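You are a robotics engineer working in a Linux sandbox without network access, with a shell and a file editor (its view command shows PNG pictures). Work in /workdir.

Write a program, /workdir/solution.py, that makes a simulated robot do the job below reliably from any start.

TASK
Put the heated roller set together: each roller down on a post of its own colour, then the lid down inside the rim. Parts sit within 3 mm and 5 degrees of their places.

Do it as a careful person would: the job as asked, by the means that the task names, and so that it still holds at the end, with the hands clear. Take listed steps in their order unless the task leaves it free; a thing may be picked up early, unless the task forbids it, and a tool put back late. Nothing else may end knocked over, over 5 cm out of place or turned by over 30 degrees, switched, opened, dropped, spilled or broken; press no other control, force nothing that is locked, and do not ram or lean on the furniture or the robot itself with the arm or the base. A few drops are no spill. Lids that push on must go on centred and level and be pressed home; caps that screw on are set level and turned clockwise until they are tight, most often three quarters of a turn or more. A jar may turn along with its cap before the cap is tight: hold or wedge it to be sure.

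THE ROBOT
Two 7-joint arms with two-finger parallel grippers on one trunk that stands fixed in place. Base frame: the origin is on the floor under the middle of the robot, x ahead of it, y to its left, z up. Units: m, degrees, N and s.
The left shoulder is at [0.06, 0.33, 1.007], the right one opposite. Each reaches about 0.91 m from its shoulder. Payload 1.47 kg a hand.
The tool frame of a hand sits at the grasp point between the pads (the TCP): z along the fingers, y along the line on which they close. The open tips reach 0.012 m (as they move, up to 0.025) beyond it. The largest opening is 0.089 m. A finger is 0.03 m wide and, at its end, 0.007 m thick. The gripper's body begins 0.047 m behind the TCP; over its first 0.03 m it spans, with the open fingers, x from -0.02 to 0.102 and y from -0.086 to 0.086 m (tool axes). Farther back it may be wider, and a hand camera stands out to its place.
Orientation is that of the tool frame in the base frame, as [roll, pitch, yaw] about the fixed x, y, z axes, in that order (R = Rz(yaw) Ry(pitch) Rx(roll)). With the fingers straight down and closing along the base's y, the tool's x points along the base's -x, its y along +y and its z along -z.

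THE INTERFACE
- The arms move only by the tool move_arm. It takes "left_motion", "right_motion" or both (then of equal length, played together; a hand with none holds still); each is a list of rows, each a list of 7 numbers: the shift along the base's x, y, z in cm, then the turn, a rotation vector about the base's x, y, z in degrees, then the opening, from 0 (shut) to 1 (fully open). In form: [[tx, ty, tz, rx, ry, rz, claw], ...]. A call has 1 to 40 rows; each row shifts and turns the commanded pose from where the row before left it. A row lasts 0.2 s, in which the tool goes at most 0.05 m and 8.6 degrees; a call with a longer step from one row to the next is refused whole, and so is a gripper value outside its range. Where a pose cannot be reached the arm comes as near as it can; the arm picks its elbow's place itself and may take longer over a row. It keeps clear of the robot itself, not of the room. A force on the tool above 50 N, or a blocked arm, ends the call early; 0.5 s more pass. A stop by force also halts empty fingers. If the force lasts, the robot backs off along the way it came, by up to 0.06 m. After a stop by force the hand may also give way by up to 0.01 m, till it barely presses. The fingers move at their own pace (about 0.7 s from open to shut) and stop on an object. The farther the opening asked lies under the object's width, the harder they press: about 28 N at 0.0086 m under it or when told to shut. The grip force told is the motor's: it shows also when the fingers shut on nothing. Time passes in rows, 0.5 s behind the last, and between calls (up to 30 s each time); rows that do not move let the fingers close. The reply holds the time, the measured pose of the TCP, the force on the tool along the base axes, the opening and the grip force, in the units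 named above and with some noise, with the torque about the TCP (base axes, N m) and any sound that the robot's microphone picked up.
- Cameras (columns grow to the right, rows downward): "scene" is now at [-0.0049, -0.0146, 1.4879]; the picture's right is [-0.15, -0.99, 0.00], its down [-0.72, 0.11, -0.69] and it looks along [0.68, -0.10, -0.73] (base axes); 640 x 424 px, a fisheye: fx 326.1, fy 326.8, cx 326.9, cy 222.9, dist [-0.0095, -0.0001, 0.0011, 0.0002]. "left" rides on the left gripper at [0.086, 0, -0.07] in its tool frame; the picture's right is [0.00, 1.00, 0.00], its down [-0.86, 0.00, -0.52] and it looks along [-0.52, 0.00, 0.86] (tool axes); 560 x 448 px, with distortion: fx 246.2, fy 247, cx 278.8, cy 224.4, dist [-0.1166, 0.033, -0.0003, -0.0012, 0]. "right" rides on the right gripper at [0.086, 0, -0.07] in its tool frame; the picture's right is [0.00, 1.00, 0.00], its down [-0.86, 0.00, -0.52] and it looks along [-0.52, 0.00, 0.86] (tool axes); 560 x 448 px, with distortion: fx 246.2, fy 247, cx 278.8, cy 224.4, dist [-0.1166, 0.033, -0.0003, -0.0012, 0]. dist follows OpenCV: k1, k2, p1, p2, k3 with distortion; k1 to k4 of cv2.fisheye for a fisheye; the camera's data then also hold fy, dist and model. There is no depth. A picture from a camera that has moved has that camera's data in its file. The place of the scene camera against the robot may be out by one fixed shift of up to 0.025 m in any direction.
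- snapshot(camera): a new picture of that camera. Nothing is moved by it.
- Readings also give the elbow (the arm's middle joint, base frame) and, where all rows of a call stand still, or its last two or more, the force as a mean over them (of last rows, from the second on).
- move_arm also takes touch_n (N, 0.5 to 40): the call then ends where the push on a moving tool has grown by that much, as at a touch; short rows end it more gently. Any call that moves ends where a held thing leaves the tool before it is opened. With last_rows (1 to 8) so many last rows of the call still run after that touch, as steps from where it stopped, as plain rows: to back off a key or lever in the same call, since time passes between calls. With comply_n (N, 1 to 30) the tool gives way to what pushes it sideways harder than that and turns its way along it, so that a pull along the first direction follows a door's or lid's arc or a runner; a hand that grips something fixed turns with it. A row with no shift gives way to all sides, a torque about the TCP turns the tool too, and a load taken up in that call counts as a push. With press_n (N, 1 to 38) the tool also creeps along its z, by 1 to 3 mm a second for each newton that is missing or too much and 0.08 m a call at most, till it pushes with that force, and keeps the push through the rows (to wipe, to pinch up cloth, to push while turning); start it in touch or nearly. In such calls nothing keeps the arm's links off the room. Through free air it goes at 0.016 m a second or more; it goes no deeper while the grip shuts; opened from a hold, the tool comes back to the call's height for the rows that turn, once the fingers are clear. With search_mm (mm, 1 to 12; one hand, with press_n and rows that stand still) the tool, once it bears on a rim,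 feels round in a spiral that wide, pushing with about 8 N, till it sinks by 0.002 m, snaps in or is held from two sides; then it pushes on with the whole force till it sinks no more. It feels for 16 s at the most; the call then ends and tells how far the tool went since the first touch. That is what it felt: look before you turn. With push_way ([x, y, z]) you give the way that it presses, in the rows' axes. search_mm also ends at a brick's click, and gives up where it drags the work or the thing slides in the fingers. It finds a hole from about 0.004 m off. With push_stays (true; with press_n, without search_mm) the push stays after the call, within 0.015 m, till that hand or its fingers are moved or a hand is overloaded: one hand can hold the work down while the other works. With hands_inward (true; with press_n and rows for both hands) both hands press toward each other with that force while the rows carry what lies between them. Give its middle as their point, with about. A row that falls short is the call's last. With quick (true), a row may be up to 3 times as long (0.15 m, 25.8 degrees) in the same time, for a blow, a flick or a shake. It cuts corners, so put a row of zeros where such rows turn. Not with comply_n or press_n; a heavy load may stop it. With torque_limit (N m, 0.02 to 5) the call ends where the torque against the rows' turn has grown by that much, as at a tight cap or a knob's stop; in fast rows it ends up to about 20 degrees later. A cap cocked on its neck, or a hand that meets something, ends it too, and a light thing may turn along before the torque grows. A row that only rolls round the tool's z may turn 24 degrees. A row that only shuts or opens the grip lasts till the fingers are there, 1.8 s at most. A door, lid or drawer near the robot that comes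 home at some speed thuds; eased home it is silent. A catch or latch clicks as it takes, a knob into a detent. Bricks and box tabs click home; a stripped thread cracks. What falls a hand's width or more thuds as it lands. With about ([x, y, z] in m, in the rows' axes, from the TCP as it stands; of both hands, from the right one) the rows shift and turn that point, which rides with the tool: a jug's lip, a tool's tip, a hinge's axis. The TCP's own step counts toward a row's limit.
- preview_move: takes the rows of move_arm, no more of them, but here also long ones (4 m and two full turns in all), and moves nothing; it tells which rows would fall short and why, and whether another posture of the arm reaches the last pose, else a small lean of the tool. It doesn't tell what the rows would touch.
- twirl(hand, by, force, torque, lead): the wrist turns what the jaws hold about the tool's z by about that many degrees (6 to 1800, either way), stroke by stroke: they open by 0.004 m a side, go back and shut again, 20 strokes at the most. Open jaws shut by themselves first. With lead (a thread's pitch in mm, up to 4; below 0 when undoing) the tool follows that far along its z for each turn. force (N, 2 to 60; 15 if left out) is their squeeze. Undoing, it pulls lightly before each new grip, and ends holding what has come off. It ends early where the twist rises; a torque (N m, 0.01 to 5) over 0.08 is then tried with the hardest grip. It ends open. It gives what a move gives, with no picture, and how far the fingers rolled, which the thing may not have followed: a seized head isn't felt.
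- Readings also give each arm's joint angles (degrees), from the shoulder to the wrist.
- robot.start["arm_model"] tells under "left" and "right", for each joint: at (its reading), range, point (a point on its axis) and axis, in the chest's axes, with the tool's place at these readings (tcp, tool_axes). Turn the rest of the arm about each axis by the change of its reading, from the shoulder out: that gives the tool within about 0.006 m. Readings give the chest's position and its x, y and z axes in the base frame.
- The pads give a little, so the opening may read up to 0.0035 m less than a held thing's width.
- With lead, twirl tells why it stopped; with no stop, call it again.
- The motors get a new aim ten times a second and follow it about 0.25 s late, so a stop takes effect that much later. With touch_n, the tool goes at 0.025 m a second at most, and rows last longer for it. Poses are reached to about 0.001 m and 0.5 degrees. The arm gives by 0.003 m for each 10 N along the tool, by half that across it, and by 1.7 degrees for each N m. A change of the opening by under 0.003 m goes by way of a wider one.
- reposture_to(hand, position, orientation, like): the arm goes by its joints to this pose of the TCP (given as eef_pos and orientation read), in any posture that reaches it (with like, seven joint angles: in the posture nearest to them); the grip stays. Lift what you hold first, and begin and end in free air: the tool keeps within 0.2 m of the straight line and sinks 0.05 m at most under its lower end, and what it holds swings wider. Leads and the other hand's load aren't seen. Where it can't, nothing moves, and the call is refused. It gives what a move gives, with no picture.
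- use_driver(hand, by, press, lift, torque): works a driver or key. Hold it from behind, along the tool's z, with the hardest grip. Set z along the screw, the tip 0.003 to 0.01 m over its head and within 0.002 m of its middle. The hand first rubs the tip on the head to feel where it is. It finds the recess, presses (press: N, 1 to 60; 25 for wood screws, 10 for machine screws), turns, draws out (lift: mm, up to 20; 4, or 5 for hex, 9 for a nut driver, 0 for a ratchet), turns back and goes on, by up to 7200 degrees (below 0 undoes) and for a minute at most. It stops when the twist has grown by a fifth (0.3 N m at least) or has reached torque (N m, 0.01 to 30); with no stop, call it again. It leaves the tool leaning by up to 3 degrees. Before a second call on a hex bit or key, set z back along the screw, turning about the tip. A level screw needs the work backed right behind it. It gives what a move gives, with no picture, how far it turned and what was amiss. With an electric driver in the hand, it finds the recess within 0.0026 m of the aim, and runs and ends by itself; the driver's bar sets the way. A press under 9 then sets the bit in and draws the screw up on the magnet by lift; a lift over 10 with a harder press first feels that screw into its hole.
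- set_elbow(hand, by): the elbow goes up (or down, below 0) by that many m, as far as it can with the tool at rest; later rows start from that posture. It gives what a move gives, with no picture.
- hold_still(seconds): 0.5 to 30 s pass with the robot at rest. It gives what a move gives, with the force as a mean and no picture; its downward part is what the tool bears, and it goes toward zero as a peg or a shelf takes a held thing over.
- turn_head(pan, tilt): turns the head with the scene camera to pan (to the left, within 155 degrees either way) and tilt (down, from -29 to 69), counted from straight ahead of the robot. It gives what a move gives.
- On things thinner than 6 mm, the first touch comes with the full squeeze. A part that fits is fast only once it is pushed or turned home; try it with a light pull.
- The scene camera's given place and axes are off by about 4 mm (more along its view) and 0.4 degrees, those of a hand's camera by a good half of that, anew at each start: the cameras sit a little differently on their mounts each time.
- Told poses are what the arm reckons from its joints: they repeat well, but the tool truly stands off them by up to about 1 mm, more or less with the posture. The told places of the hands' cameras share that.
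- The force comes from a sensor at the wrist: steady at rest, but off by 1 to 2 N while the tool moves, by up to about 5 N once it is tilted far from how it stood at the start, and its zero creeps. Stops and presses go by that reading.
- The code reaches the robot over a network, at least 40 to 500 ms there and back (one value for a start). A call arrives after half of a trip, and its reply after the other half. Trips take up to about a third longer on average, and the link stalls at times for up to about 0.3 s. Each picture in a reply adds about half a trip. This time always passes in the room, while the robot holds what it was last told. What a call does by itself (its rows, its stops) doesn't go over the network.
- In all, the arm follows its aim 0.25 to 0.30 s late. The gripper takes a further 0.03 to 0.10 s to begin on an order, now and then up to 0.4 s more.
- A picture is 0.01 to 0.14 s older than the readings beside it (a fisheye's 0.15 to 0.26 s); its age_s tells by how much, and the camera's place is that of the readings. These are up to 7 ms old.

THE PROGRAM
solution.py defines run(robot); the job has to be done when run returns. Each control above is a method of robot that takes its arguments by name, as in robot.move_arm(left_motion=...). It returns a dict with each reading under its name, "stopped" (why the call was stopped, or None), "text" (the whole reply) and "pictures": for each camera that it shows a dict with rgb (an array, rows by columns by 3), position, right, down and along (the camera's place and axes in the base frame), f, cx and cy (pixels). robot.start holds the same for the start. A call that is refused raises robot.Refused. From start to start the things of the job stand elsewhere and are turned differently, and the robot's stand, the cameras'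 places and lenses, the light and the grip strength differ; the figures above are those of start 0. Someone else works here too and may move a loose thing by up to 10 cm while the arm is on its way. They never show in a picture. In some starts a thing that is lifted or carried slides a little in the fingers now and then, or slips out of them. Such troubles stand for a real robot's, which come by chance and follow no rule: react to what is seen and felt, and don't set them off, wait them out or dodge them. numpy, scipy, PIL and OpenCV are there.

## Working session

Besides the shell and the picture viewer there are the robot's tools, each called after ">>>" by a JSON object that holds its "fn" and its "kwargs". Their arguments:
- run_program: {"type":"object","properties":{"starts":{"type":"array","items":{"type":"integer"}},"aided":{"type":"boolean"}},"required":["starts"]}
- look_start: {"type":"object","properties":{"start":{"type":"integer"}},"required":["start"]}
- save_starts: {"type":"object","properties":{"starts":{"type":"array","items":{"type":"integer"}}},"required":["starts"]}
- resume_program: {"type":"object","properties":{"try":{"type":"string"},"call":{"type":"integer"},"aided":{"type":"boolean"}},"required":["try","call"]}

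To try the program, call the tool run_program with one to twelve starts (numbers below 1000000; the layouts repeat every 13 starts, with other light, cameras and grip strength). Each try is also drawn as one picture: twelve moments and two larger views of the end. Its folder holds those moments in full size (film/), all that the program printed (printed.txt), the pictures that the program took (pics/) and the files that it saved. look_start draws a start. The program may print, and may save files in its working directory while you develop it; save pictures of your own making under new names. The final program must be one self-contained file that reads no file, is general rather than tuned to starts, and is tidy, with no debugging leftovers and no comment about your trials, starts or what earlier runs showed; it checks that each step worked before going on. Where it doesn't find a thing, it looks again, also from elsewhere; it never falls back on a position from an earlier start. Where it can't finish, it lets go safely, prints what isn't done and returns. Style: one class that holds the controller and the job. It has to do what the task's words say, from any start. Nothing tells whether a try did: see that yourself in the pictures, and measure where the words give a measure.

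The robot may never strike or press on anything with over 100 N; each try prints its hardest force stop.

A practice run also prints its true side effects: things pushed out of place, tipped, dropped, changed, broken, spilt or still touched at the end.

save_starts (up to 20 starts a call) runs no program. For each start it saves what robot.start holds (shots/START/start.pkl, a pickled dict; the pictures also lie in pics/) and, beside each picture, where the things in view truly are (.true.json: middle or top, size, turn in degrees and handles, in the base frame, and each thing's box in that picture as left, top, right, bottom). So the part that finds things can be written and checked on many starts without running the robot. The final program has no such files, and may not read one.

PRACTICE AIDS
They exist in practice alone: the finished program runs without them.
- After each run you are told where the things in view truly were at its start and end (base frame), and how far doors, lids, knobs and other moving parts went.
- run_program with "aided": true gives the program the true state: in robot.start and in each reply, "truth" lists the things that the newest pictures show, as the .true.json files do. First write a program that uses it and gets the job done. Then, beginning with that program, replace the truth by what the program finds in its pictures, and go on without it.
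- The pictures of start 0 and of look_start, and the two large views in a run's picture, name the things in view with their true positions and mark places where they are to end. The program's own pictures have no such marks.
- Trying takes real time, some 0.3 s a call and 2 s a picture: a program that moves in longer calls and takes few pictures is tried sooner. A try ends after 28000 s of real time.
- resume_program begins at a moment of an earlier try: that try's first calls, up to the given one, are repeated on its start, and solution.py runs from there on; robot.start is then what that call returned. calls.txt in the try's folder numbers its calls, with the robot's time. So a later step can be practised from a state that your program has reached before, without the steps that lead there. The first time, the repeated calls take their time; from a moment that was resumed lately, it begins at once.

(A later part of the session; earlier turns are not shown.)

```bash
cd /workdir; cat src/a_geometry.py src/b_pictures.py
```

```text
"""Puts the heated roller set together: rollers onto their posts, then the lid into the rim.

Lengths are in metres and angles in degrees. A pose is a pair (origin, axes) in the base frame.
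The origin of every part is the middle of its underside, and its z axis points up through it.
"""
from types import SimpleNamespace

import cv2
import numpy as np
from scipy.optimize import least_squares
from scipy.spatial.transform import Rotation

UP = np.array([0.0, 0.0, 1.0])

# The parts. The rollers are listed in the order of the leaflet.
RADIUS = {'large': 0.019, 'medium': 0.0155, 'small': 0.0125}
ROLLER_HEIGHT, CAP_SHARE, DOT_RADIUS = 0.063, 0.62, 0.003
DECK, RIM_TOP, POST_TOP = 0.042, 0.050, 0.090
POSTS = [(kind, np.array([u, v, DECK]))
         for kind, u in (('large', -0.084), ('medium', -0.028), ('medium', 0.028), ('small', 0.084))
         for v in (-0.028, 0.028)]
POST_RADIUS, DISC_MARGIN = 0.008, 0.003
RIM_INNER, RIM_OUTER = np.array([0.1173, 0.0613]), np.array([0.1233, 0.0673])
LID_HALF, LID_WALL, LID_BEVEL, LID_HEIGHT = np.array([0.1144, 0.0584]), 0.072, 0.006, 0.078
HANDLE_HALF, HANDLE_TOP = np.array([0.030, 0.009]), 0.098
LID_THICKNESS, OVERTURNED = 0.002, 154
NAME = {'lid': 'lid', **{kind: kind + ' roller' for kind in RADIUS}}

# The area that is searched, and how far a fit may move a part that lies flat or anyhow.
WORK_MIDDLE, WORK_HALF = np.array([0.70, -0.10, 0.0]), (0.30, 0.68)
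FLAT, ANYHOW = (0.004, 0.004, 0.001, 0.1, 0.1, 4), (0.004, 0.004, 0.004, 4, 4, 4)

# Colours as (log red/green, log blue/green) against grey, and as weights on red, green and blue.
CHROMA = {'large': (0.60, 0.17), 'medium': (0.33, 0.55), 'small': (-0.95, -0.06), 'lid': (0.11, 0.17)}
TINT = {'large': (1, -1, 0), 'medium': (0.4, -1, 0.6), 'small': (-1, 0.6, 0.4), 'lid': (0.4, -1, 0.6)}
WHITE = {'large': (0, 1, 0), 'medium': (0, 1, 0), 'small': (1, 0, 0)}
BRIGHT = np.full(3, 1 / 3)

# The robot.
OTHER = {'left': 'right', 'right': 'left'}
SIDE = {'left': 1, 'right': -1}
OPENING = 0.0889
ARM_LENGTH, WRIST_BACK, WRIST_ASIDE = 0.645, 0.2467, 0.076
FINGERS_DOWN = np.diag([1.0, -1.0, -1.0])
CAMERA_AT = np.array([0.0858, 0.0, -0.0704])
ELBOW_UP = [20, -20, -28, 125, -10, 63, -5]
TOUCH = 6

# Where the hands look from, as x, y, height over the table, heading and tilt: two rounds.
STATIONS = [
    {'left': [(0.60, 0.22, 0.30, 0, 25), (0.62, 0.08, 0.26, -75, 25),
              (0.56, 0.02, 0.24, 35, 15), (0.68, -0.02, 0.22, -25, 45)],
     'right': [(0.60, -0.45, 0.30, 0, 25), (0.60, -0.12, 0.28, 80, 25),
               (0.58, -0.10, 0.24, -30, 15), (0.70, -0.12, 0.22, 20, 45)]},
    {'left': [(0.58, 0.48, 0.26, 20, 25), (0.74, 0.24, 0.22, 0, 40), (0.50, 0.12, 0.22, -90, 20)],
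     'right': [(0.58, -0.62, 0.26, -20, 25), (0.74, -0.34, 0.22, 0, 40), (0.50, -0.24, 0.22, 90, 20)]}]


# ---------------------------------------------------------------- geometry

def unit(v):
    return v / np.maximum(np.linalg.norm(v, axis=-1, keepdims=True), 1e-12)


def wrap(angle):
    return (angle + 180) % 360 - 180


def bearing(v):
    return np.degrees(np.arctan2(v[..., 1], v[..., 0]))


def lean(axis):
    """Angle between a direction and the vertical."""
    return np.degrees(np.arccos(np.clip(axis[2], -1, 1)))


def apart(a, b):
    """Horizontal distance."""
    return np.linalg.norm(np.asarray(a)[..., :2] - np.asarray(b)[..., :2], axis=-1)


def at_height(point, z):
    return np.array([point[0], point[1], z])


def yawed(angle):
    c, s = np.cos(np.radians(angle)), np.sin(np.radians(angle))
    return np.array([[c, -s, 0], [s, c, 0], [0, 0, 1]])


def rolled(angle):
    return Rotation.from_euler('x', angle, degrees=True).as_matrix()


HEADINGS = np.array([yawed(angle) for angle in np.arange(0, 360, 7.5)])


def turn_between(a, b):
    """The smallest rotation that takes direction a to direction b."""
    return Rotation.align_vectors([b], [a])[0].as_matrix()


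def placed(pose, points):
    return pose[0] + np.asarray(points) @ pose[1].T


def compose(a, b):
    return placed(a, b[0]), a[1] @ b[1]


def inverse(pose):
    return -pose[1].T @ pose[0], pose[1].T


def raised(pose, by):
    return pose[0] + by * UP, pose[1]


def nudged(pose, change, about=None):
    """The pose shifted along and turned round the axes of a frame; changes may come in rows."""
    origin, axes = about or pose
    turn = axes @ Rotation.from_rotvec(change[..., 3:], degrees=True).as_matrix() @ np.linalg.inv(axes)
    return origin + change[..., :3] @ axes.T + turn @ (pose[0] - origin), turn @ pose[1]


def grid(xs, ys, zs):
    return np.array(np.meshgrid(xs, ys, zs), float).reshape(3, -1).T


def circle(radius, z, count=24):
    """Corners of a level circle, anticlockwise."""
    a = np.arange(count) * 2 * np.pi / count
    return np.c_[radius * np.cos(a), radius * np.sin(a), np.full(count, z)]


def rectangle(half, z):
    """Corners of a level rectangle, anticlockwise."""
    return np.c_[np.array([[1, -1], [1, 1], [-1, 1], [-1, -1]]) * half, np.full(4, z)]


def hand_axes(heading, tilt, roll=0.0):
    """Tool axes with the fingers leaning from straight down towards the heading, camera ahead."""
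    return Rotation.from_euler('ZYX', [heading, -tilt, roll], degrees=True).as_matrix() @ FINGERS_DOWN


def hand_angles(axes):
    """Heading, tilt and roll of these tool axes."""
    rise = np.clip(axes[..., 2, :], -1, 1).T
    return np.stack([bearing(axes[..., 0]), *np.degrees([np.arcsin(rise[0]), np.arctan2(-rise[1], -rise[2])])], -1)


def workable(axes):
    """Whether the wrist can be asked for these tool axes."""
    _, tilt, roll = hand_angles(axes).T
    return (-43 < tilt) & (tilt < 63) & (np.abs(roll) < 36)


def tip_length(width):
    """How far the fingertips reach beyond the TCP at this opening."""
    return 0.025 - 0.013 * (max(width - 0.01, 0) / 0.079) ** 2


def tip_depth(width, axes):
    """How far the lowest corner of the fingertips lies under the TCP."""
    return np.abs(axes[..., 2, :]) @ [0.015, width / 2 + 0.007, tip_length(width)]


def finger_parts(width):
    """Convex pieces of both fingers, as points on their surface in the tool frame."""
    y, z, span = width / 2, tip_length(width), np.linspace
    parts = [grid(span(-0.015, 0.015, 5), [y, y + 0.007], span(z - 0.040, z, 6)),
             grid(span(-0.009, 0.009, 3), [y + 0.007, y + 0.013], span(z - 0.045, z - 0.009, 5)),
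             grid(span(-0.016, 0.016, 3), [y, y + 0.017], [z - 0.070, z - 0.052, z - 0.040]),
             np.vstack([grid([-0.008, 0.008], [y + 0.017 + 0.032 * t],
                             [z - 0.043 - 0.027 * t, z - 0.058 - 0.027 * t]) for t in span(0, 1, 4)])]
    return parts + [part * [1, -1, 1] for part in parts]


def hand_points(width):
    """Points on the surface of the fingers, gripper body, plug, camera and wrist."""
    span = np.linspace
    return np.vstack(finger_parts(width) + [
        grid(span(-0.022, 0.022, 3), span(-0.054, 0.054, 9), [-0.047]),
        grid([-0.033, 0.033], span(-0.054, 0.054, 9), [-0.060]),
        grid([-0.042, 0.042], span(-0.05, 0.05, 7), span(-0.08, -0.26, 10)),
        grid([-0.060, -0.045], [-0.02, 0, 0.02], span(-0.075, -0.135, 5)),
        grid([0.066, 0.085, 0.104], [-0.02, 0, 0.02], [-0.100, -0.075, -0.055])])


def clearance(points, obstacles):
    """Least distance from each set of points to prisms (pose, half sides, rounding, top height)."""
    least = np.full(points.shape[:-1], 1.0)
    for (origin, axes), half, rounding, top in obstacles:
        q = np.abs((points[..., :2] - origin[:2]) @ axes[:2, :2]) - half
        beside = np.linalg.norm(np.maximum(q, 0), axis=-1) + np.minimum(q.max(-1), 0) - rounding
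        over = points[..., 2] - top
        outside = np.hypot(np.maximum(beside, 0), np.maximum(over, 0))
        least = np.minimum(least, outside + np.minimum(np.maximum(beside, over), 0))
    return least.min(-1)


# ---------------------------------------------------------------- models of the parts
# An outline lists edge points. Each has a place, a direction, colour weights under which its left
# is the lighter side, a face that must look towards the camera and one that must look away.

def edge_points(a, b, weights, seen, hidden):
    count = max(int(np.linalg.norm(b - a) / 0.009), 1)
    return [[a + (b - a) * (i + 0.5) / count, unit(b - a), weights, seen, hidden] for i in range(count)]


def painted(loop, weights):
    """Outline of a level patch of colour."""
    loop = loop.mean(0) + (loop - loop.mean(0)) / (np.cos(np.pi / len(loop)) if len(loop) > 4 else 1)
    return np.array([point for a, b in zip(loop, np.roll(loop, -1, 0))
                     for point in edge_points(a, b, weights, UP, -UP)])


def solid(loops, weights):
    """Outline of the convex body through these loops, the lowest first."""
    corners, normals = np.vstack(loops), {}
    rings = np.arange(len(corners)).reshape(len(loops), -1).tolist()
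    faces = [[low[k - 1], low[k], high[k], high[k - 1]]
             for low, high in zip(rings, rings[1:]) for k in range(len(low))]
    for face in faces + [rings[-1], rings[0][::-1]]:
        a, b, c = corners[face[:3]]
        normals.update(dict.fromkeys(zip(face, face[1:] + face[:1]), unit(np.cross(b - a, c - b))))
    return np.array([point for (a, b), normal in normals.items()
                     for point in edge_points(corners[a], corners[b], weights, normal, normals[b, a])])


def cap_outline(kind, foot=np.zeros(3)):
    return np.vstack([painted(foot + circle(CAP_SHARE * RADIUS[kind], ROLLER_HEIGHT, 32), WHITE[kind]),
                      painted(foot + circle(DOT_RADIUS, ROLLER_HEIGHT, 10), (0, -1, 0))])


def roller_model(kind):
    loops = circle(RADIUS[kind], 0), circle(RADIUS[kind], ROLLER_HEIGHT)
    body = solid(loops, TINT[kind])
    collar = painted(circle(CAP_SHARE * RADIUS[kind], ROLLER_HEIGHT, 12)[::-1], TINT[kind])
    return SimpleNamespace(corners=np.vstack(loops), core=grid([0], [0], [0.008, 0.026, 0.044]),
                           rough=np.vstack([body, collar]), fine=np.vstack([body, cap_outline(kind)]))


def lid_model():
    loops = rectangle(LID_HALF, 0), rectangle(LID_HALF, LID_WALL), rectangle(LID_HALF - LID_BEVEL, LID_HEIGHT)
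    body = solid(loops, TINT['lid'])
    return SimpleNamespace(corners=np.vstack([*loops, rectangle(HANDLE_HALF, HANDLE_TOP)]),
                           core=grid([-0.09, 0, 0.09], [-0.04, 0.04], [LID_HEIGHT]), rough=body[::2], fine=body)


def heater_model():
    loops = rectangle(RIM_OUTER, 0), rectangle(RIM_OUTER, RIM_TOP)
    outer, inner = solid(loops, BRIGHT), painted(rectangle(RIM_INNER, RIM_TOP), -BRIGHT)
    near_inner = inner.copy()
    near_inner[:, 4] = np.cross(UP, inner[:, 1])
    return SimpleNamespace(corners=np.vstack(loops), core=grid([-0.1, 0, 0.1], [-0.04, 0.04], [DECK]),
                           rough=inner[::2], fine=np.vstack([outer[outer[:, 3, 2] > 0.9], near_inner]))


def disc(i):
    """Corners of the coloured disc under a post."""
    kind, foot = POSTS[i]
    return foot + circle(RADIUS[kind] + DISC_MARGIN, 0)


def on_deck(i, seated):
    """Corners of a post, or of the roller that is seated on it."""
    kind, foot = POSTS[i]
    return foot + (MODEL[kind].corners if seated else np.vstack([circle(POST_RADIUS, z, 8) for z in (0, POST_TOP - DECK)]))


MODEL = {'lid': lid_model(), 'heater': heater_model(), **{kind: roller_model(kind) for kind in RADIUS}}


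# ---------------------------------------------------------------- pictures

def grey_of(rgb):
    """The picture's colour cast: red, green and blue of its commonest neutral tone."""
    pixels = cv2.blur(rgb.astype(np.float32), (3, 3))[:300:3, ::3].reshape(-1, 3)
    pixels = pixels[(pixels.min(1) > 40) & (pixels.max(1) < 245)]
    chroma = np.log(pixels[:, [0, 2]] / pixels[:, [1]])
    counts, edges, _ = np.histogram2d(*chroma.T, bins=35, range=[[-0.35, 0.35]] * 2)
    peak = np.unravel_index(cv2.GaussianBlur(counts, (0, 0), 1).argmax(), counts.shape)
    near = np.linalg.norm(chroma - edges[list(peak)] - 0.01, axis=1) < 0.05
    red, blue = np.exp(np.median(chroma[near], axis=0))
    return np.array([red, 1, blue], np.float32)


def make_view(picture, hand, tool, width, grey):
    """A hand camera's picture, balanced for colour, with its geometry and a mask of the hand."""
    rgb = picture['rgb'].astype(np.float32) / grey
    rgb /= np.median(rgb[:260:4, ::4, 1])
    soft = cv2.GaussianBlur(rgb, (0, 0), 0.7) + 0.03
    u, _, vt = np.linalg.svd(np.array([picture['right'], picture['down'], picture['along']]).T)
    view = SimpleNamespace(
        hand=hand, tool=tool, told=(np.array(picture['position'], float), u @ vt), rgb=rgb,
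        tone=np.log(np.dstack([soft[..., 0] / soft[..., 1], soft[..., 2] / soft[..., 1], soft.mean(2)])),
        focal=np.array([picture['f'], picture['fy']]), middle=np.array([picture['cx'], picture['cy']]),
        dist=np.array(picture['dist'], float), free=np.zeros(rgb.shape[:2], np.float32))
    view.pose = view.told
    view.free[2:int(view.middle[1] + 0.63 * view.focal[1]), 2:-2] = 1
    return without(view, [placed(tool, part) for part in finger_parts(width)], 7)


def project(view, points, pose=None):
    origin, axes = pose or view.pose
    q = (np.asarray(points) - origin) @ axes
    x, y = (q[..., i] / np.maximum(q[..., 2], 1e-3) for i in (0, 1))
    k1, k2, p1, p2, k3 = view.dist
    r2 = np.minimum(x * x + y * y, 4.0)
    radial = 1 + r2 * (k1 + r2 * (k2 + r2 * k3))
    u = x * radial + 2 * p1 * x * y + p2 * (r2 + 2 * x * x)
    v = y * radial + 2 * p2 * x * y + p1 * (r2 + 2 * y * y)
    pixels = np.clip(np.stack([u, v], -1) * view.focal + view.middle, -2000, 2000)
    return np.where(q[..., 2:] > 1e-3, pixels, -2000.0)


def rays(view, pixels):
    flat = ((np.asarray(pixels, float) - view.middle) / view.focal).reshape(-1, 1, 2)
    flat = cv2.undistortPointsIter(flat, np.eye(3), view.dist, None, None, (cv2.TERM_CRITERIA_COUNT, 30, 0))
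    return unit(np.c_[flat[:, 0], np.ones(len(flat))] @ view.pose[1].T)


def on_level(view, pixels, z):
    """Where the rays of these pixels meet the level plane at height z."""
    ways = rays(view, pixels)
    return view.pose[0] + ways * ((z - view.pose[0][2]) / np.minimum(ways[:, 2:], -0.05))


def sample(image, pixels):
    """Bilinear values of an image; zero outside it."""
    flat = pixels.reshape(-1, 2).astype(np.float32)
    padded = np.vstack([flat, np.zeros((1024 - len(flat) % 1024, 2), np.float32)]).reshape(-1, 1024, 2)
    values = cv2.remap(image, padded, None, cv2.INTER_LINEAR)
    return values.reshape(-1, *image.shape[2:])[:len(flat)].reshape(pixels.shape[:-1] + image.shape[2:])


def without(view, bodies, margin=3):
    """The view with the pixels of these convex bodies, and a margin round them, masked out."""
    mask = np.zeros(view.free.shape, np.uint8)
    for corners in bodies:
        q = (corners - view.pose[0]) @ view.pose[1]
        corners, q = corners[q[:, 2] > 0.01], q[q[:, 2] > 0.01]
        if len(q) >= 3:
            loop = corners[cv2.convexHull((q[:, :2] / q[:, 2:]).astype(np.float32), returnPoints=False).ravel()]
            steps = np.linspace(loop, np.roll(loop, -1, 0), 6, endpoint=False, axis=1).reshape(-1, 3)
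            cv2.fillPoly(mask, [np.round(project(view, steps) * 8).astype(np.int32)], 1, shift=3)
    mask = cv2.dilate(mask, cv2.getStructuringElement(cv2.MORPH_ELLIPSE, (2 * margin + 1,) * 2))
    return SimpleNamespace(**{**vars(view), 'free': view.free * (1 - mask)})


def likeness(tone, kind):
    """How much of a part's colour these tones have: 0 for grey or another hue, 1 for all of it."""
    if kind == 'heater':
        return np.max([np.clip(-2.5 * tone[..., 2] - 0.5, 0, 1)] + [likeness(tone, k) for k in RADIUS], axis=0)
    colour = np.array(CHROMA[kind])
    along = tone[..., :2] @ colour / (colour @ colour)
    across = np.abs(tone[..., :2] @ (colour[::-1] * [1, -1])) / (colour @ colour)
    return np.clip(along - 2 * np.maximum(across - 0.25 * along, 0), 0, 1).astype(np.float32)


def facing(view, pose, outline):
    """Which points of an outline show as edges from the camera; poses may come in rows."""
    eye = np.einsum('...i,...ij->...j', view.pose[0] - pose[0], pose[1])
    seen, hidden = (eye @ outline[:, k].T - (outline[:, k] * outline[:, 0]).sum(1) for k in (3, 4))
    return (seen > 0) & (hidden <= 0)


def contrast(views, images, poses, outline, step):
    """For each pose, how much more of the part's colour lies a step inside its outline than outside."""
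    total, count = np.zeros((2, len(poses[0])))
    for view, image in zip(views, images):
        i, j = np.nonzero(facing(view, poses, outline))
        points, along = np.einsum('nab,nkb->kna', poses[1][i], outline[j, :2])
        points += poses[0][i]
        outward = step * unit(np.cross(along, view.pose[0] - points))
        inside, outside = (sample(image, project(view, points + k * outward)) for k in (-1, 1))
        valid = inside[:, 1] * outside[:, 1]
        total += np.bincount(i, valid * (inside[:, 0] - outside[:, 0]), len(total))
        count += np.bincount(i, 0.25 + 0.75 * valid, len(total))
    return total / np.maximum(count, 1)


def search_pose(views, kind, pose, spread, about=None):
    """Searches widely for a part: scatters poses within the spread and breeds the best of them."""
    model, spread, random = MODEL[kind], np.array(spread, float), np.random.default_rng(0)
    images = [np.dstack([likeness(view.tone, kind), view.free]) for view in views]
    size = np.ptp(model.corners, axis=0).max()
    changes = random.uniform(-1, 1, (int(np.clip(4e5 * spread[0] * spread[1], 3000, 1e5)), 6)) * spread
    origins, axes = nudged(pose, changes, about)
    core = origins[:, None] + model.core @ axes.transpose(0, 2, 1)
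    seen = np.array([sample(image, project(view, core)) for view, image in zip(views, images)])
    filled = (seen[..., 0] * seen[..., 1]).sum((0, 2)) / (seen[..., 1].sum((0, 2)) + len(model.core))
    changes = changes[np.argsort(-filled)[:2500]]
    for step in np.geomspace(min(size / 9, 0.018), 0.0025, 9):
        score = contrast(views, images, nudged(pose, changes, about), model.rough, step)
        best = changes[np.argsort(-score)[:80]]
        stride = np.minimum(step * np.repeat([0.6, 60 / size], 3), spread / 4)
        changes = np.vstack([best, np.repeat(best, 8, axis=0) + random.normal(size=(640, 6)) * stride])
    return nudged(pose, best[0], about)


def find_edges(view, pose, outline, reach):
    """Searches across each predicted edge point for the step in colour that belongs to it."""
    points = placed(pose, outline[:, 0])
    pixels = project(view, points)
    along = unit(project(view, points + outline[:, 1] @ pose[1].T * 1e-3) - pixels)
    outward = along[:, ::-1] * [-1, 1]
    limit = np.maximum(reach * view.focal[0] / np.linalg.norm(points - view.pose[0], axis=1), 2.0)
    offsets = np.arange(-2 * np.ceil(limit.max()) - 3, 2 * np.ceil(limit.max()) + 4) / 2
    line = pixels[:, None] + offsets[:, None] * outward[:, None]
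    colours = sum(sample(view.rgb, line + k * along[:, None]) for k in range(-2, 3)) / 5
    profile = np.einsum('nsc,nc->ns', colours, outline[:, 2])
    step = (profile[:, :-4] - profile[:, 4:]) / (colours[:, 2:-2].mean((1, 2))[:, None] + 0.1)
    offsets = offsets[2:-2]
    score = step * (1 - 0.5 * (offsets / limit[:, None]) ** 2) * (np.abs(offsets) <= limit[:, None])
    best = np.clip(score.argmax(1), 1, len(offsets) - 2)
    before, peak, after = (step[np.arange(len(best)), best + k] for k in (-1, 0, 1))
    shift = np.clip((before - after) / np.minimum(before - 2 * peak + after, -1e-6) / 4, -0.5, 0.5)
    found = pixels + (offsets[best] + shift)[:, None] * outward
    return found, outward, (peak > 0.03) & (sample(view.free, found) > 0.9), limit


def fit_pose(sights, pose, spread, reaches, about=None):
    """Moves a part's pose till its edges lie on those in the pictures.

    sights: pairs of a view and the outline to look for in it.
    spread: how far the pose may be off (three shifts, three turns), in its own axes or about's.
    Returns the pose, how many edge points agree with it and what share of those in view that is,
    and how uncertain its six numbers remain.
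    """
    x, agree, information = np.zeros(6), np.zeros(0, bool), np.eye(6)
    for reach in reaches:
        guess, seen = nudged(pose, x * spread, about), []
        for view, outline in sights:
            shown = outline[facing(view, guess, outline)]
            shown = shown[sample(view.free, project(view, placed(guess, shown[:, 0]))) > 0.9]
            if len(shown):
                seen.append((view, shown[:, 0], *find_edges(view, guess, shown, reach)))
        if not seen:
            break

        def misses(change):
            trial = nudged(pose, change * spread, about)
            return np.concatenate([((project(view, placed(trial, points)) - found) * outward).sum(1)
                                   for view, points, found, outward, _, _ in seen])

        clear, limit = (np.concatenate([s[i] for s in seen]) for i in (4, 5))
        for softness in (1.0, 0.5, 0.3, 0.2):
            miss = misses(x)
            slope = np.array([(misses(x + 1e-3 * e) - miss) / 1e-3 for e in np.eye(6)]).T
            weight = clear / (1 + (miss / (softness * limit)) ** 2) ** 2
            information = slope.T @ (slope * weight[:, None]) + np.eye(6)
            x = x - np.linalg.solve(information, slope.T @ (weight * miss) + x)
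        agree = clear & (np.abs(misses(x)) < 0.6 * limit)
    return SimpleNamespace(pose=nudged(pose, x * spread, about), count=agree.sum(),
                           share=agree.sum() / max(len(agree), 1),
                           doubt=np.sqrt(np.diag(np.linalg.inv(information))) * spread)


def cap_score(view, centres, axes, kind):
    """How much the discs at these centres look like a cap: a red dot in white in a coloured ring."""
    ring = circle(RADIUS[kind], 0, 12) @ axes.T
    white, collar = (sample(view.tone, project(view, centres[..., None, :] + share * ring))
                     for share in (0.44, 0.81))
    dot = sample(view.tone, project(view, centres))
    coloured = np.percentile(likeness(collar, kind) - likeness(white, kind), 20, axis=-1)
    red = dot[..., 0] - np.median(white[..., 0], axis=-1)
    lighter = np.median(white[..., 2] - collar[..., 2], axis=-1)
    return coloured * (red > 0.15) * (lighter > 0.03)


def red_dots(view):
    """Pixels that are redder than what lies around them."""
    red = view.tone[..., 0]
    blob = np.max([cv2.GaussianBlur(red, (0, 0), s) - cv2.GaussianBlur(red, (0, 0), 2 * s)
                   for s in (1.0, 1.8, 3.2)], axis=0)
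    peaks = (blob == cv2.dilate(blob, np.ones((5, 5)))) & (blob > 0.04) & (view.free > 0) & (red > 0.15)
    return np.argwhere(peaks)[:, ::-1].astype(float)


def find_caps(view, heights):
    """The level roller caps in a picture, each tried at these heights and then fitted."""
    dots, caps = red_dots(view), []
    if not len(dots):
        return caps
    centres = np.array([on_level(view, dots, z) for z in heights])
    for kind in RADIUS:
        score = cap_score(view, centres, np.eye(3), kind)
        outline = cap_outline(kind, -ROLLER_HEIGHT * UP)
        for i in np.argsort(-score.max(0)):
            centre = centres[score[:, i].argmax(), i]
            if score[:, i].max() < 0.25:
                break
            if any(np.linalg.norm(cap.pixel - dots[i]) < cap.size for cap in caps):
                continue
            sight = centre, turn_between(UP, unit(view.pose[0] - centre))
            fit = fit_pose([(view, outline)], (centre, np.eye(3)), (0.003, 0.003, 0.03, 0, 0, 0),
                           (0.003, 0.0015), sight)
            distance = np.linalg.norm(fit.pose[0] - view.pose[0])
            wall = fit.pose[0] + 0.85 * RADIUS[kind] * unit(sight[1][:, 2] * [1, 1, 0]) - 0.012 * UP
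            if fit.count >= 28 and distance < 0.6 and likeness(sample(view.tone, project(view, wall)), kind) > 0.3:
                caps.append(SimpleNamespace(kind=kind, view=view, pixel=project(view, fit.pose[0]),
                                            centre=fit.pose[0], size=RADIUS[kind] * view.focal[0] / distance))
    return caps


def caps_at(view, z):
    """The caps whose size in the picture fits height z, with their centres put at that height."""
    drop = view.pose[0][2] - z
    caps = [cap for cap in find_caps(view, [z]) if abs(cap.centre[2] - z) < 0.10 * drop]
    for cap in caps:
        cap.centre = on_level(view, cap.pixel, z)[0]
    return caps


def group_caps(caps):
    """Sorts the caps seen in several pictures by the roller that they belong to, nearest view first."""
    groups = []
    for cap in sorted(caps, key=lambda cap: -cap.size / RADIUS[cap.kind]):
        near = [g for g in groups if g[0].kind == cap.kind and apart(g[0].centre, cap.centre) < 0.018]
        if near:
            near[0].append(cap)
        else:
            groups.append([cap])
    return groups


def calibrate(views, groups, z):
    """Finds how the cameras sit on their mounts, and the caps' height, from caps seen many ways."""
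    hands = list(SIDE)
    seen = [[(i, cap.pixel) for i, group in enumerate(groups) for cap in group if cap.view is view]
            for view in views]
    mount_spread = np.repeat([0.0025, 0.25], 3)
    starts = np.array([at_height(group[0].centre, z) for group in groups])

    def misses(x):
        mounts, slips, shifts = np.split(x[1:], [12, 12 + 3 * len(views)])
        centres = starts + 0.001 * np.c_[shifts.reshape(-1, 2), np.full(len(groups), x[0])]
        out = [mounts, slips]
        for view, slip, caps in zip(views, slips.reshape(-1, 3), seen):
            origin, axes = nudged(view.told, mounts.reshape(2, 6)[hands.index(view.hand)] * mount_spread)
            if caps:
                pixels = project(view, centres[[i for i, _ in caps]], (origin + 0.0004 * slip, axes))
                out.append((pixels - [pixel for _, pixel in caps]).ravel() / 0.25)
        return np.concatenate(out)

    x = np.zeros(13 + 3 * len(views) + 2 * len(groups))
    x = least_squares(misses, x, loss='soft_l1', f_scale=2.0, max_nfev=60).x
    return dict(zip(hands, x[1:13].reshape(2, 6) * mount_spread)), z + 0.001 * x[0]
```

```bash
cd /workdir; cat src/c_parts.py
```

```text
# ---------------------------------------------------------------- finding the parts

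def make_part(kind, pose, post=None):
    return SimpleNamespace(kind=kind, pose=pose, post=post, moves=0)


def body_of(part):
    return placed(part.pose, MODEL[part.kind].corners)


def middle_of(roller):
    return placed(roller.pose, ROLLER_HEIGHT / 2 * UP)


def stands(part):
    return lean(part.pose[1][:, 2]) < 10


def resting(part, z):
    """The part's pose with its lowest corner at this height."""
    return raised(part.pose, z - body_of(part)[:, 2].min())


def outlying(points):
    """How far points lie outside the middle of the table, towards its front or back edge."""
    return np.maximum(np.abs(points[:, 0] - WORK_MIDDLE[0]) - 0.06, 0)


def prism_of(part):
    """The upright prism that holds a part, as an obstacle."""
    body = body_of(part)
    if part.kind in RADIUS and lean(part.pose[1][:, 2]) < 1:
        return (part.pose[0], np.eye(3)), np.zeros(2), RADIUS[part.kind], body[:, 2].max()
    centre, size, angle = cv2.minAreaRect(body[:, :2].astype(np.float32) * 1000)
    return (at_height(centre, 0) / 1000, yawed(angle)), np.array(size) / 2000, 0, body[:, 2].max()


def holds_of(roller, floor):
    """Ways to hold a roller, by its sides or its ends, with the fingertips over the floor.

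    For each angle between fingers and roller: origins, axes and costs of tool poses, and the width.
    """
    foot, axis, radius = roller.pose[0], roller.pose[1][:, 2], RADIUS[roller.kind]
    spins = Rotation.from_euler('ZY', [bearing(axis), lean(axis)], degrees=True).as_matrix() @ HEADINGS
    line = foot + np.arange(0.001, ROLLER_HEIGHT, 0.002)[:, None] * axis
    sides = grid([0.056, 0.047, 0.038, 0.028, 0.016, 0.007], [0], [0, 0.007, 0.013])
    ends = grid([ROLLER_HEIGHT / 2], [0, -0.007, 0.007], [0, 0.007])
    ways = [(hand_axes(0, angle), 2 * radius, sides) for angle in range(-180, 180, 5)]
    for hold, width, points in ways + [(hand_axes(0, 0, roll), ROLLER_HEIGHT, ends) for roll in (90, -90)]:
        axes = spins @ hold
        axes = axes[workable(axes) & (np.abs(hand_angles(axes)[:, 1] - 10) < 47)]
        along, aside, back = np.tile(points, (len(axes), 1)).T
        axes = np.repeat(axes, len(points), axis=0)
        origins = foot + along[:, None] * axis + aside[:, None] * axes[..., 0]
        back = back + np.maximum(floor + tip_depth(width, axes) - origins[:, 2], 0) / -axes[:, 2, 2]
        origins = origins - back[:, None] * axes[..., 2]
        x, _, z = ((line - origins[:, None]) @ axes).transpose(2, 0, 1)
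        gripped = 0.002 * ((np.abs(x) < 0.014) & (np.abs(z - tip_length(width) + 0.019) < 0.016)).sum(1)
        costs = 150 * np.maximum(0.026 - gripped, 0) + 60 * (0.056 - along) + 100 * np.abs(aside) + 40 * back
        good = (gripped > 0.009) & (z.min(1) > radius - 0.045)
        if good.any():
            yield origins[good], axes[good], costs[good], width


def lid_holds(leaning):
    """Ways to hold the lid, as tool pose in its frame, width and cost.

    It is held across its handle, at need along it, and by an end wall where it lies overturned.
    """
    for heading in (0, 90, 180, 270):
        for tilt in range(-45 if leaning > 45 else 0, 46, 5):
            axes, width = hand_axes(heading, tilt), 2 * HANDLE_HALF[0 if heading % 180 else 1]
            if leaning < 120:
                cost = (4 if heading % 180 else 0) + ((abs(tilt) - 18) / 15) ** 2
                yield ((LID_HEIGHT + 0.003 + tip_depth(width, axes)) * UP, axes), width, cost
            if leaning > 60 and heading % 180:
                for end in (1, -1):
                    wall = np.array([end * (LID_HALF[0] - LID_THICKNESS / 2), 0, 0.003])
                    yield (wall, FINGERS_DOWN @ axes), LID_THICKNESS, 4


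def merit(fit):
    return fit.count * fit.share


def sound(fit, count, share=0.6):
    """Whether enough edge points bear a fit out."""
    return fit.count >= count and fit.share >= share


def find_heater(views, guess, seated, spread=None):
    """Fits the heater by its rim, discs and seated rollers; with a spread, searches for it first."""
    guesses = [guess]
    if spread is not None:
        origin, axes = search_pose(views, 'heater', guess, (*spread, 0, 0, 0, 90), (guess[0], np.eye(3)))
        guesses = [(origin, axes), (origin, axes @ yawed(180))]
    base = np.vstack([MODEL['heater'].fine] + [painted(disc(i), TINT[kind])
                                               for i, (kind, _) in enumerate(POSTS) if i not in seated])
    standing = [on_deck(i, i in seated) for i in range(len(POSTS))]
    fits = []
    for pose in guesses:
        for reaches in ((0.006, 0.003), (0.002, 0.0012)):
            sights = [(without(view, [placed(pose, body) for body in standing], 2), base) for view in views]
            if seated:
                sights += [(view, np.vstack([cap_outline(*POSTS[i])[::2] for i in seated])) for view in views]
            fit = fit_pose(sights, pose, (0.004, 0.004, 0.002, 0.1, 0.1, 2), reaches)
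            pose = fit.pose
        fits.append(fit)
    return max(fits, key=lambda fit: fit.count)


def find_part(views, kind, guess, axes, slack, spread=None):
    """Fits a roller or the lid within the slack; with a spread, searches for it first.

    Slack and spread are three shifts along these axes and three turns round the part's middle.
    """
    middle = MODEL[kind].core.mean(0)
    if spread is not None:
        guess = search_pose(views, kind, guess, spread, (placed(guess, middle), axes))
    return fit_pose([(view, MODEL[kind].fine) for view in views], guess, slack,
                    (0.005, 0.003, 0.0015, 0.001), (placed(guess, middle), axes))


def cap_end_up(views, kind, pose):
    """A roller's pose, turned end for end if its hole shows where its white cap should be."""
    other = compose(pose, (ROLLER_HEIGHT * UP, FINGERS_DOWN))
    evidence = 0.0
    for sign, end in ((1, pose), (-1, other)):
        for view in views:
            sight = view.pose[0] - placed(end, ROLLER_HEIGHT * UP)
            squareness = unit(sight) @ end[1][:, 2]
            inner, outer = (project(view, placed(end, circle(share * RADIUS[kind], ROLLER_HEIGHT, 12)))
                            for share in (0.42, 0.82))
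            if squareness > 0.15 and sample(view.free, inner).min() > 0.9:
                lighter = np.median(sample(view.tone, inner)[:, 2]) - np.median(sample(view.tone, outer)[:, 2])
                evidence += sign * (lighter - 0.05) * squareness / (sight @ sight)
    return pose if evidence >= 0 else other


def find_held_cap(view, kind, guess):
    """The centre of a held roller's cap, or None if it doesn't show."""
    centre, eye = placed(guess, ROLLER_HEIGHT * UP), view.pose[0]
    dots = red_dots(view)
    dots = dots[np.linalg.norm(dots - project(view, centre), axis=1) < 60]
    if not len(dots) or unit(eye - centre) @ guess[1][:, 2] < 0.5:
        return None
    centres = eye + rays(view, dots) * np.linalg.norm(centre - eye) * np.arange(0.9, 1.25, 0.1)[:, None, None]
    centre = centres.reshape(-1, 3)[cap_score(view, centres, guess[1], kind).argmax()]
    sight = centre, turn_between(UP, unit(eye - centre))
    fit = fit_pose([(view, cap_outline(kind, -ROLLER_HEIGHT * UP))], (centre, guess[1]),
                   (0.002, 0.002, 0.015, 6, 6, 0), (0.003, 0.0015, 0.001), sight)
    return fit.pose[0] if sound(fit, 26, 0.8) else None


def find_held_roller(view, kind, guess, cap):
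    """Fits a held roller whose cap has been found, trying how far it may have swung in the fingers."""
    pivot, hanging = (cap, view.tool[1]), (cap - ROLLER_HEIGHT * guess[1][:, 2], guess[1])
    fits = [fit_pose([(view, MODEL[kind].fine)], nudged(hanging, np.array([0, 0, 0, 0, swing, 0]), pivot),
                     (0.001, 0.001, 0.001, 1, 4, 1), (0.004, 0.002, 0.001), pivot)
            for swing in (0, -7, 7, -14, 14, -21, 21)]
    best = max(fit.share for fit in fits)
    return next(fit for fit in fits if fit.share > best - 0.06)
```

```bash
cd /workdir; sed -n 1,400p src/d_job.py
```

```text
# ---------------------------------------------------------------- the robot and its job

def require(condition, complaint):
    if not condition:
        raise RuntimeError(complaint)


class Job:
    """The controller of both arms, what is known of the table, and the steps of the job."""

    def __init__(self, robot):
        self.robot, self.now = robot, robot.start
        self.opening = dict.fromkeys(SIDE, OPENING)
        self.shoulder = {hand: np.array(self.now['chest position']) + [0.06, 0.33 * SIDE[hand], 0] for hand in SIDE}
        self.camera_error = {hand: self.now['pictures'][hand]['position'] - placed(self.tool(hand), CAMERA_AT)
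                             for hand in SIDE}
        self.mount, self.grey = None, {}
        self.hand = self.held = None
        self.table = self.spots = self.heater = self.lid = None
        self.rollers, self.seated, self.lid_on = [], set(), False
        self.up_to_date, self.tried, self.used_spots, self.lifted_out = False, [], [], 0

    # ------------------------------------------------------------ moving

    def tool(self, hand=None):
        hand = hand or self.hand
        turn = Rotation.from_euler('xyz', self.now[hand + '_orientation'], degrees=True)
        return np.array(self.now[hand + '_eef_pos']), turn.as_matrix()

    def width(self):
        return self.now[self.hand + '_width']

    def azimuth(self, hand, point):
        return bearing(point - self.shoulder[hand])

    def rows(self, hand, way, step, turn):
        """Rows from the measured pose through these poses; the wrist never turns through its stop."""
        def numbers(pose):
            angles, ahead = hand_angles(pose[1]), self.azimuth(hand, pose[0])
            return np.r_[pose[0], ahead + wrap(angles[0] - ahead), angles[1:]]

        stops = [numbers(pose) for pose in [self.tool(hand), *way]]
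        path = stops[:1]
        for a, b in zip(stops, stops[1:]):
            count = max(np.linalg.norm((b - a)[:3]) / step, np.linalg.norm((b - a)[3:]) / turn, 1)
            path += list(np.linspace(a, b, int(np.ceil(count)) + 1)[1:])
        return [[*(100 * (b - a)[:3]).tolist(),
                 *Rotation.from_matrix(hand_axes(*b[3:]) @ hand_axes(*a[3:]).T).as_rotvec(degrees=True).tolist(),
                 float(self.opening[hand] / OPENING)] for a, b in zip(path, path[1:])]

    def play(self, rows, **options):
        """Plays rows on the working hand, and checks that what it held is still there."""
        for first in range(0, len(rows), 40):
            self.now = self.robot.move_arm(**{self.hand + '_motion': rows[first:first + 40]}, **options)
            if self.now['stopped']:
                break
        if self.held and (self.now['stopped'] or self.width() < self.held.width - 0.002):
            self.now = dict(self.robot.hold_still(seconds=0.8), stopped=self.now['stopped'])
        if self.held and self.width() < min(0.01, self.held.width - 0.005):
            lost, self.held = self.held, None
            self.grip(lost.width)
            raise RuntimeError(f'the {NAME[lost.kind]} slipped out of the fingers')

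    def move(self, way, step=0.04):
        """Moves through free air."""
        rows = self.rows(self.hand, way, min(step, 0.03) if self.held else step, 7.5)
        self.play(rows + [[0] * 6 + rows[-1][6:]])
        require(not self.now['stopped'], f"the arm was stopped: {self.now['stopped']}")
        miss = compose(inverse(way[-1]), self.tool())
        require(np.linalg.norm(miss[0]) < 0.008 and Rotation.from_matrix(miss[1]).magnitude() < 0.06,
                'the arm fell short')

    def feel(self, way):
        """Moves slowly till something is touched; tells how far over the last pose that was."""
        self.play(self.rows(self.hand, way, 0.005, 2.0), touch_n=TOUCH)
        return self.tool()[0][2] - way[-1][0][2]

    def grip(self, opening):
        self.opening[self.hand] = min(opening, OPENING)
        self.play([[0] * 6 + [float(self.opening[self.hand] / OPENING)]] * 3)

    def safe_height(self, *orientations):
        """The height of the TCP at which the hand and its load pass over everything."""
        if self.table is None:
            return self.tool()[0][2]
        lid_lost = self.seated and not self.lid and not self.held
        top = self.table + DECK + ROLLER_HEIGHT + (HANDLE_TOP + 0.03 if lid_lost else 0)
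        top = max([top] + [body_of(part)[:, 2].max() for part in self.loose()])
        load = body_of(self.held) if self.held else np.zeros((1, 3))
        return top + 0.012 + max([0.055] + [-(load @ axes[2]).min() for axes in orientations])

    def above(self, tool):
        return at_height(tool[0], self.safe_height(tool[1])), tool[1]

    def rise(self, more=0.0):
        origin, axes = self.tool()
        if self.table is not None and origin[2] < self.safe_height(axes) + more - 0.002:
            self.move([(at_height(origin, self.safe_height(axes) + more), axes)], 0.03)

    def travel(self, target):
        """Goes up, across and, where the target lies lower, down to it."""
        origin, axes = self.tool()
        halfway = hand_axes(0, (hand_angles(axes)[1] + hand_angles(target[1])[1]) / 2)
        z = self.safe_height(axes, halfway, target[1])
        way = [(at_height(origin, z), axes)] if origin[2] < z - 0.004 else []
        way += [(at_height(target[0], z), target[1])] if target[0][2] < z - 0.004 else []
        self.move(way + [target])

    def home(self, hand):
        return self.shoulder[hand] + [0.42, 0.09 * SIDE[hand], 0.02], hand_axes(0, 10)

    def take_posture(self):
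        """Brings the working hand home with its elbow up and its camera facing outwards."""
        origin, axes = self.home(self.hand)
        angles = Rotation.from_matrix(axes).as_euler('xyz', degrees=True)
        try:
            self.now = self.robot.reposture_to(hand=self.hand, position=origin.tolist(),
                                               orientation=angles.tolist(), like=ELBOW_UP)
        except self.robot.Refused:
            self.travel((origin, axes))
        require(not self.now['stopped'], f"the arm was stopped: {self.now['stopped']}")

    def use(self, hand):
        """Makes this hand the working one, with its wrist unwound and the other hand out of its way."""
        if self.hand not in (None, hand):
            self.travel(self.home(self.hand))
        self.hand = hand
        if abs(self.now[hand + '_joint angles'][4]) > 80:
            self.get_clear()

    # ------------------------------------------------------------ looking

    def look(self):
        picture = self.robot.snapshot(camera=self.hand)['pictures'][self.hand]
        picture = dict(picture, position=picture['position'] - self.camera_error[self.hand])
        if self.hand not in self.grey:
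            self.grey[self.hand] = grey_of(picture['rgb'])
        view = make_view(picture, self.hand, self.tool(), self.width(), self.grey[self.hand])
        if self.mount:
            view.pose = nudged(view.told, self.mount[self.hand])
        return view

    def look_round(self, point):
        """Close pictures of a place from three sides, as far as the working hand reaches."""
        views, ahead = [], self.azimuth(self.hand, point)
        for turn, tilt in ((-60, 20), (0, 35), (60, 20)):
            axes = hand_axes(ahead + turn, tilt)
            origin = at_height(point - 0.07 * yawed(ahead + turn)[:, 0], self.safe_height(axes) + 0.02)
            for _ in range(12):
                if self.spare_reach(self.hand, origin, axes) < 0.015:
                    origin = origin - 0.02 * yawed(ahead)[:, 0]
            self.travel((origin, axes))
            views.append(self.look())
        return views

    def survey(self):
        """Looks over the table till every part is found; a second round looks from elsewhere."""
        views = []
        for stations in STATIONS:
            for hand in sorted(SIDE, key=lambda hand: hand != self.hand):
                self.use(hand)
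                self.opening[hand] = OPENING
                for x, y, height, heading, tilt in stations[hand]:
                    z = self.home(hand)[0][2] if self.table is None else max(self.table + height, self.safe_height())
                    self.travel((np.array([x, y, z]), hand_axes(heading, tilt)))
                    views.append(self.look())
                    if self.table is None:
                        caps = find_caps(views[-1], np.arange(z - 0.36, z - 0.08, 0.015))
                        if len(caps) >= 3:
                            self.table = np.median([cap.centre[2] for cap in caps]) - ROLLER_HEIGHT
            if self.table is not None and self.take_stock(views):
                return

    def take_stock(self, views):
        """Works out from the pictures where everything is; tells whether every part was found."""
        if self.mount is None:
            z = self.table + ROLLER_HEIGHT
            groups = [g for g in group_caps([cap for view in views for cap in caps_at(view, z)]) if len(g) > 2]
            if len(groups) < 3:
                return False
            self.mount, z = calibrate(views, groups, z)
            self.table = z - ROLLER_HEIGHT
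            for view in views:
                view.pose = nudged(view.told, self.mount[view.hand])
        fit = find_heater(views, (at_height(WORK_MIDDLE, self.table), np.eye(3)), self.seated, WORK_HALF)
        if not sound(fit, 150):
            return False
        self.heater = make_part('heater', fit.pose)
        self.lid = self.search_lid(views)
        self.rollers = []
        self.note_rollers(views)
        for kind in RADIUS:
            while self.missing(kind) > 0 and (stray := self.find_stray(views, kind)):
                self.rollers.append(stray)
        if self.spots is None:
            corners = np.vstack([body_of(part) for part in [self.heater, *self.loose()]])
            low, high = corners.min(0) + 0.03, corners.max(0) - 0.03
            self.spots = grid(np.arange(low[0], high[0], 0.025), np.arange(low[1], high[1], 0.025), [self.table])
        return self.lid is not None and all(self.missing(kind) <= 0 for kind in RADIUS)

    def search_lid(self, views):
        """Searches for the lid upright on the table; failing that, more closely and however it may have fallen."""
        def on_table(roll, point, spread):
            heater = [body_of(part) for part in [self.heater, *map(self.on_post, self.seated)]]
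            guess = resting(make_part('lid', (point, rolled(roll))), self.table)
            return find_part([without(view, heater) for view in views], 'lid', guess, np.eye(3),
                             FLAT if roll % 90 == 0 else ANYHOW, (*spread, 0, 0, 0, 90))

        def on_heater():
            return find_part(views, 'lid', raised(self.heater.pose, 0.055), self.heater.pose[1],
                             ANYHOW, (0.2, 0.18, 0.055, 35, 30, 90))

        fit = on_table(0, WORK_MIDDLE, WORK_HALF)
        if not sound(fit, 60, 0.85):
            point = max(fit, on_heater(), key=merit).pose[0]
            self.use(self.nearer_hand(point))
            views += self.look_round(point)
            fit = max(on_heater(), *(on_table(roll, point, (0.12, 0.12))
                                     for roll in (0, 90, -90, OVERTURNED, -OVERTURNED)), key=merit)
        return make_part('lid', fit.pose) if sound(fit, 40, 0.5) else None

    def stray_places(self, views, kind):
        """Where the pictures agree on a roller's colour that nothing known accounts for, likeliest first."""
        xs, ys = (np.arange(-half, half, 0.006) for half in WORK_HALF)
        points = grid(xs, ys, [self.table + RADIUS[kind]]) + WORK_MIDDLE
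        xs, ys = (np.arange(-half, half, 0.005) for half in RIM_OUTER + 0.015)
        points = np.vstack([points[clearance(points[:, None], [prism_of(self.heater)]) > 0.006],
                            placed(self.heater.pose, grid(xs, ys, DECK + np.arange(0.016, 0.09, 0.012)))])
        support = np.zeros(len(points))
        for view in views:
            view = without(view, self.coloured(kind) + self.upright_bodies(), 1)
            image = cv2.blur(view.free * (likeness(view.tone, kind) - 0.55), (5, 5))
            support += sample(image, project(view, points))
        places = []
        while support.max() > 0.3 and len(places) < 3:
            places.append(points[support.argmax()])
            support[np.linalg.norm(points - places[-1], axis=1) < 0.04] = 0
        return places

    def unhidden(self, view, point, but=None):
        """The view without what stands in front of a point."""
        bodies = self.upright_bodies(but) + ([body_of(self.heater)] if self.beside_heater(point) > 0 else [])
        eye = view.pose[0]
        return without(view, [body for body in bodies if apart(eye, body.mean(0)) < apart(eye, point) - 0.01], 1)

    def search_roller(self, views, kind, point):
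        """Searches near a point for a roller that lies, leans, stands upside down or stands in the heater."""
        all_views = [self.unhidden(view, point) for view in views]
        views = [view for view in all_views if np.linalg.norm(view.pose[0] - point) < 0.45]
        plain = [without(view, self.coloured(kind), 1) for view in views]
        half, tries, fits = ROLLER_HEIGHT / 2, [], []
        if self.beside_heater(point) > 0:
            lying = at_height(point, self.table + RADIUS[kind]) - [half, 0, 0], turn_between(UP, [1, 0, 0])
            tries += [(lying, FLAT, (0.03, 0.03, 0, 0, 0, 180)),
                      ((at_height(point, self.table), np.eye(3)), FLAT, (0.02, 0.02, 0, 0, 0, 0))]
        if self.beside_heater(point) < 0.05:
            tries += [((point - half * UP, np.eye(3)), ANYHOW, (0.025, 0.025, 0.022, tilt, tilt, 0))
                      for tilt in (25, 70, 130)]
        for guess, slack, spread in tries if views else []:
            pose = search_pose(plain, kind, guess, spread, (placed(guess, half * UP), np.eye(3)))
            fit = find_part(views, kind, cap_end_up(all_views, kind, pose), np.eye(3), slack)
            roller = make_part(kind, cap_end_up(all_views, kind, fit.pose))
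            known = self.rollers + [self.on_post(i) for i in self.seated]
            if sound(fit, 40, 0.68) and all(np.linalg.norm(middle_of(roller) - middle_of(other)) > 0.02
                                            for other in known):
                fits.append((merit(fit) * (1.2 if slack is FLAT else 1), roller))
        return max(fits, key=lambda pair: pair[0])[1] if fits else None

    def find_stray(self, views, kind):
        """Finds one more roller of a kind, looking closer where the pictures don't settle it."""
        places = self.stray_places(views, kind)
        for closer, point in [(closer, point) for closer in (False, True) for point in places]:
            if closer:
                self.use(self.nearer_hand(point))
                views += self.look_round(point)
            if roller := self.search_roller(views, kind, point):
                return roller
        return None

    def note_rollers(self, views):
        """Brings the seated and the standing rollers up to date with these pictures."""
        def shown(part):
            ring = placed(part.pose, circle(CAP_SHARE * RADIUS[part.kind], ROLLER_HEIGHT, 8))
            return any(sample(view.free, project(view, ring)).min() > 0.9
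                       and lean(unit(view.pose[0] - ring[0])) < 35
                       and np.linalg.norm(view.pose[0] - ring[0]) < 0.32 for view in views)

        views = [without(view, [body_of(self.lid)]) if self.lid else view for view in views]
        caps = [cap for view in views for cap in caps_at(view, self.heater.pose[0][2] + DECK + ROLLER_HEIGHT)]
        for i in range(len(POSTS)):
            place = self.on_post(i)
            if any(cap.kind == place.kind and apart(cap.centre, place.pose[0]) < 0.005 for cap in caps):
                self.seated.add(i)
        views = [without(view, [body_of(self.on_post(i)) for i in self.seated], 0) for view in views]
        unmatched = list(self.rollers)
        for cap, *_ in group_caps([cap for view in views for cap in caps_at(view, self.table + ROLLER_HEIGHT)]):
            pose = at_height(cap.centre, self.table), np.eye(3)
            same = [part for part in self.rollers
                    if part.kind == cap.kind and apart(middle_of(part), cap.centre) < 0.018]
            if same:
                same[0].pose = pose
                unmatched = [part for part in unmatched if part is not same[0]]
            elif np.all(np.abs(cap.centre - WORK_MIDDLE)[:2] < WORK_HALF) and self.beside_heater(cap.centre) > 0:
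                self.rollers.append(make_part(cap.kind, pose))
        for part in unmatched:
            if self.stands_on_table(part) and shown(part):
                self.forget(part)

    def track_heater(self, view):
        """Measures the heater anew; where it has been moved, looks round for it."""
        def clear(view):
            hides = self.held and self.held.kind != 'lid'
            return without(view, [placed(view.tool, body_of(self.held))]) if hides else view

        fit = find_heater([clear(view)], self.heater.pose, self.seated)
        if not sound(fit, 35, 0.6) or apart(fit.pose[0], self.heater.pose[0]) > 0.005:
            self.rise()
            views = [clear(view) for view in self.look_round(self.heater.pose[0])]
            fit = find_heater(views, self.heater.pose, self.seated, (0.14, 0.14))
            require(sound(fit, 100), 'the heater is not where it was')
        self.heater.pose = fit.pose

    def measure_load(self, view, clear_behind):
        """Measures how the held part sits in the hand; tells whether that is now known.

        A roller's lower end can only be made out against the bare table. Elsewhere its cap shows
        whether it has moved since.
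        """
        held, guess = self.held, compose(view.tool, self.held.pose)
        slack = (0.004, 0.003, 0.004, 1, 3, 1.5)
        if held.kind == 'lid':
            fit = find_part([view], 'lid', guess, view.tool[1], slack)
            if not sound(fit, 30, 0.8):
                fit = max(fit, find_part([view], 'lid', guess, view.tool[1], slack, (0.02, 0.003, 0.016, 2, 25, 3)),
                          key=lambda fit: fit.count)
        elif (cap := find_held_cap(view, held.kind, guess)) is None:
            fit = find_part([view], held.kind, guess, view.tool[1], slack)
        elif clear_behind:
            fit, held.cap = find_held_roller(view, held.kind, guess, cap), project(view, cap)
        else:
            return held.cap is not None and np.linalg.norm(project(view, cap) - held.cap) < 2.5
        if sound(fit, 22, 0.65):
            held.pose = compose(inverse(view.tool), fit.pose)
        return sound(fit, 22, 0.65)

    # ------------------------------------------------------------ what is known

    def loose(self):
        return self.rollers + ([self.lid] if self.lid else [])

    def forget(self, part):
        self.rollers = [other for other in self.rollers if other is not part]
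        self.lid = None if part is self.lid else self.lid
        self.seated.discard(part.post)
        self.lifted_out += part.post is not None

    def stands_on_table(self, roller):
        return stands(roller) and roller.pose[0][2] < self.table + 0.01

    def on_post(self, i):
        kind, foot = POSTS[i]
        return make_part(kind, compose(self.heater.pose, (foot, np.eye(3))), i)

    def free_posts(self, kind):
        return [i for i, (own, _) in enumerate(POSTS) if own == kind and i not in self.seated]

    def missing(self, kind):
        return len(self.free_posts(kind)) - sum(part.kind == kind for part in self.rollers)

    def beside_heater(self, point):
        """How far a point lies outside the heater's outline."""
        return clearance(at_height(point, -1)[None], [prism_of(self.heater)])

    def upright_bodies(self, but=None):
        """Corners of the parts and posts, which may hide a stray roller."""
        return ([body_of(part) for part in self.loose() if part is not but]
                + [placed(self.heater.pose, on_deck(i, i in self.seated)) for i in range(len(POSTS))])

    def coloured(self, kind):
        """Corners of all that is known to have about this roller's colour."""
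        parts = [part for part in self.loose() if TINT[part.kind] == TINT[kind]]
        parts += [self.on_post(i) for i in self.seated if POSTS[i][0] == kind]
        return [body_of(part) for part in parts] + [placed(self.heater.pose, disc(i))
                                                    for i, (own, _) in enumerate(POSTS) if own == kind]

    def prisms(self, but=None):
        return [prism_of(part) for part in self.loose() if part is not but]

    def heater_prisms(self, seated):
        pose, z = self.heater.pose, self.heater.pose[0][2]
        prisms = [(pose, RIM_OUTER, 0, z + DECK)]
        for across in np.eye(3)[:2]:
            half = np.where(across[:2], (RIM_OUTER - RIM_INNER) / 2, RIM_OUTER)
            offset = across * np.r_[(RIM_OUTER + RIM_INNER) / 2, 0]
            prisms += [(compose(pose, (sign * offset, np.eye(3))), half, 0, z + RIM_TOP) for sign in (1, -1)]
        return prisms + [prism_of(self.on_post(i)) if i in seated else
                         (self.on_post(i).pose, np.zeros(2), POST_RADIUS, z + POST_TOP) for i in range(len(POSTS))]

    def obstacles(self, but):
        """Everything on the table as prisms, but for one part."""
```

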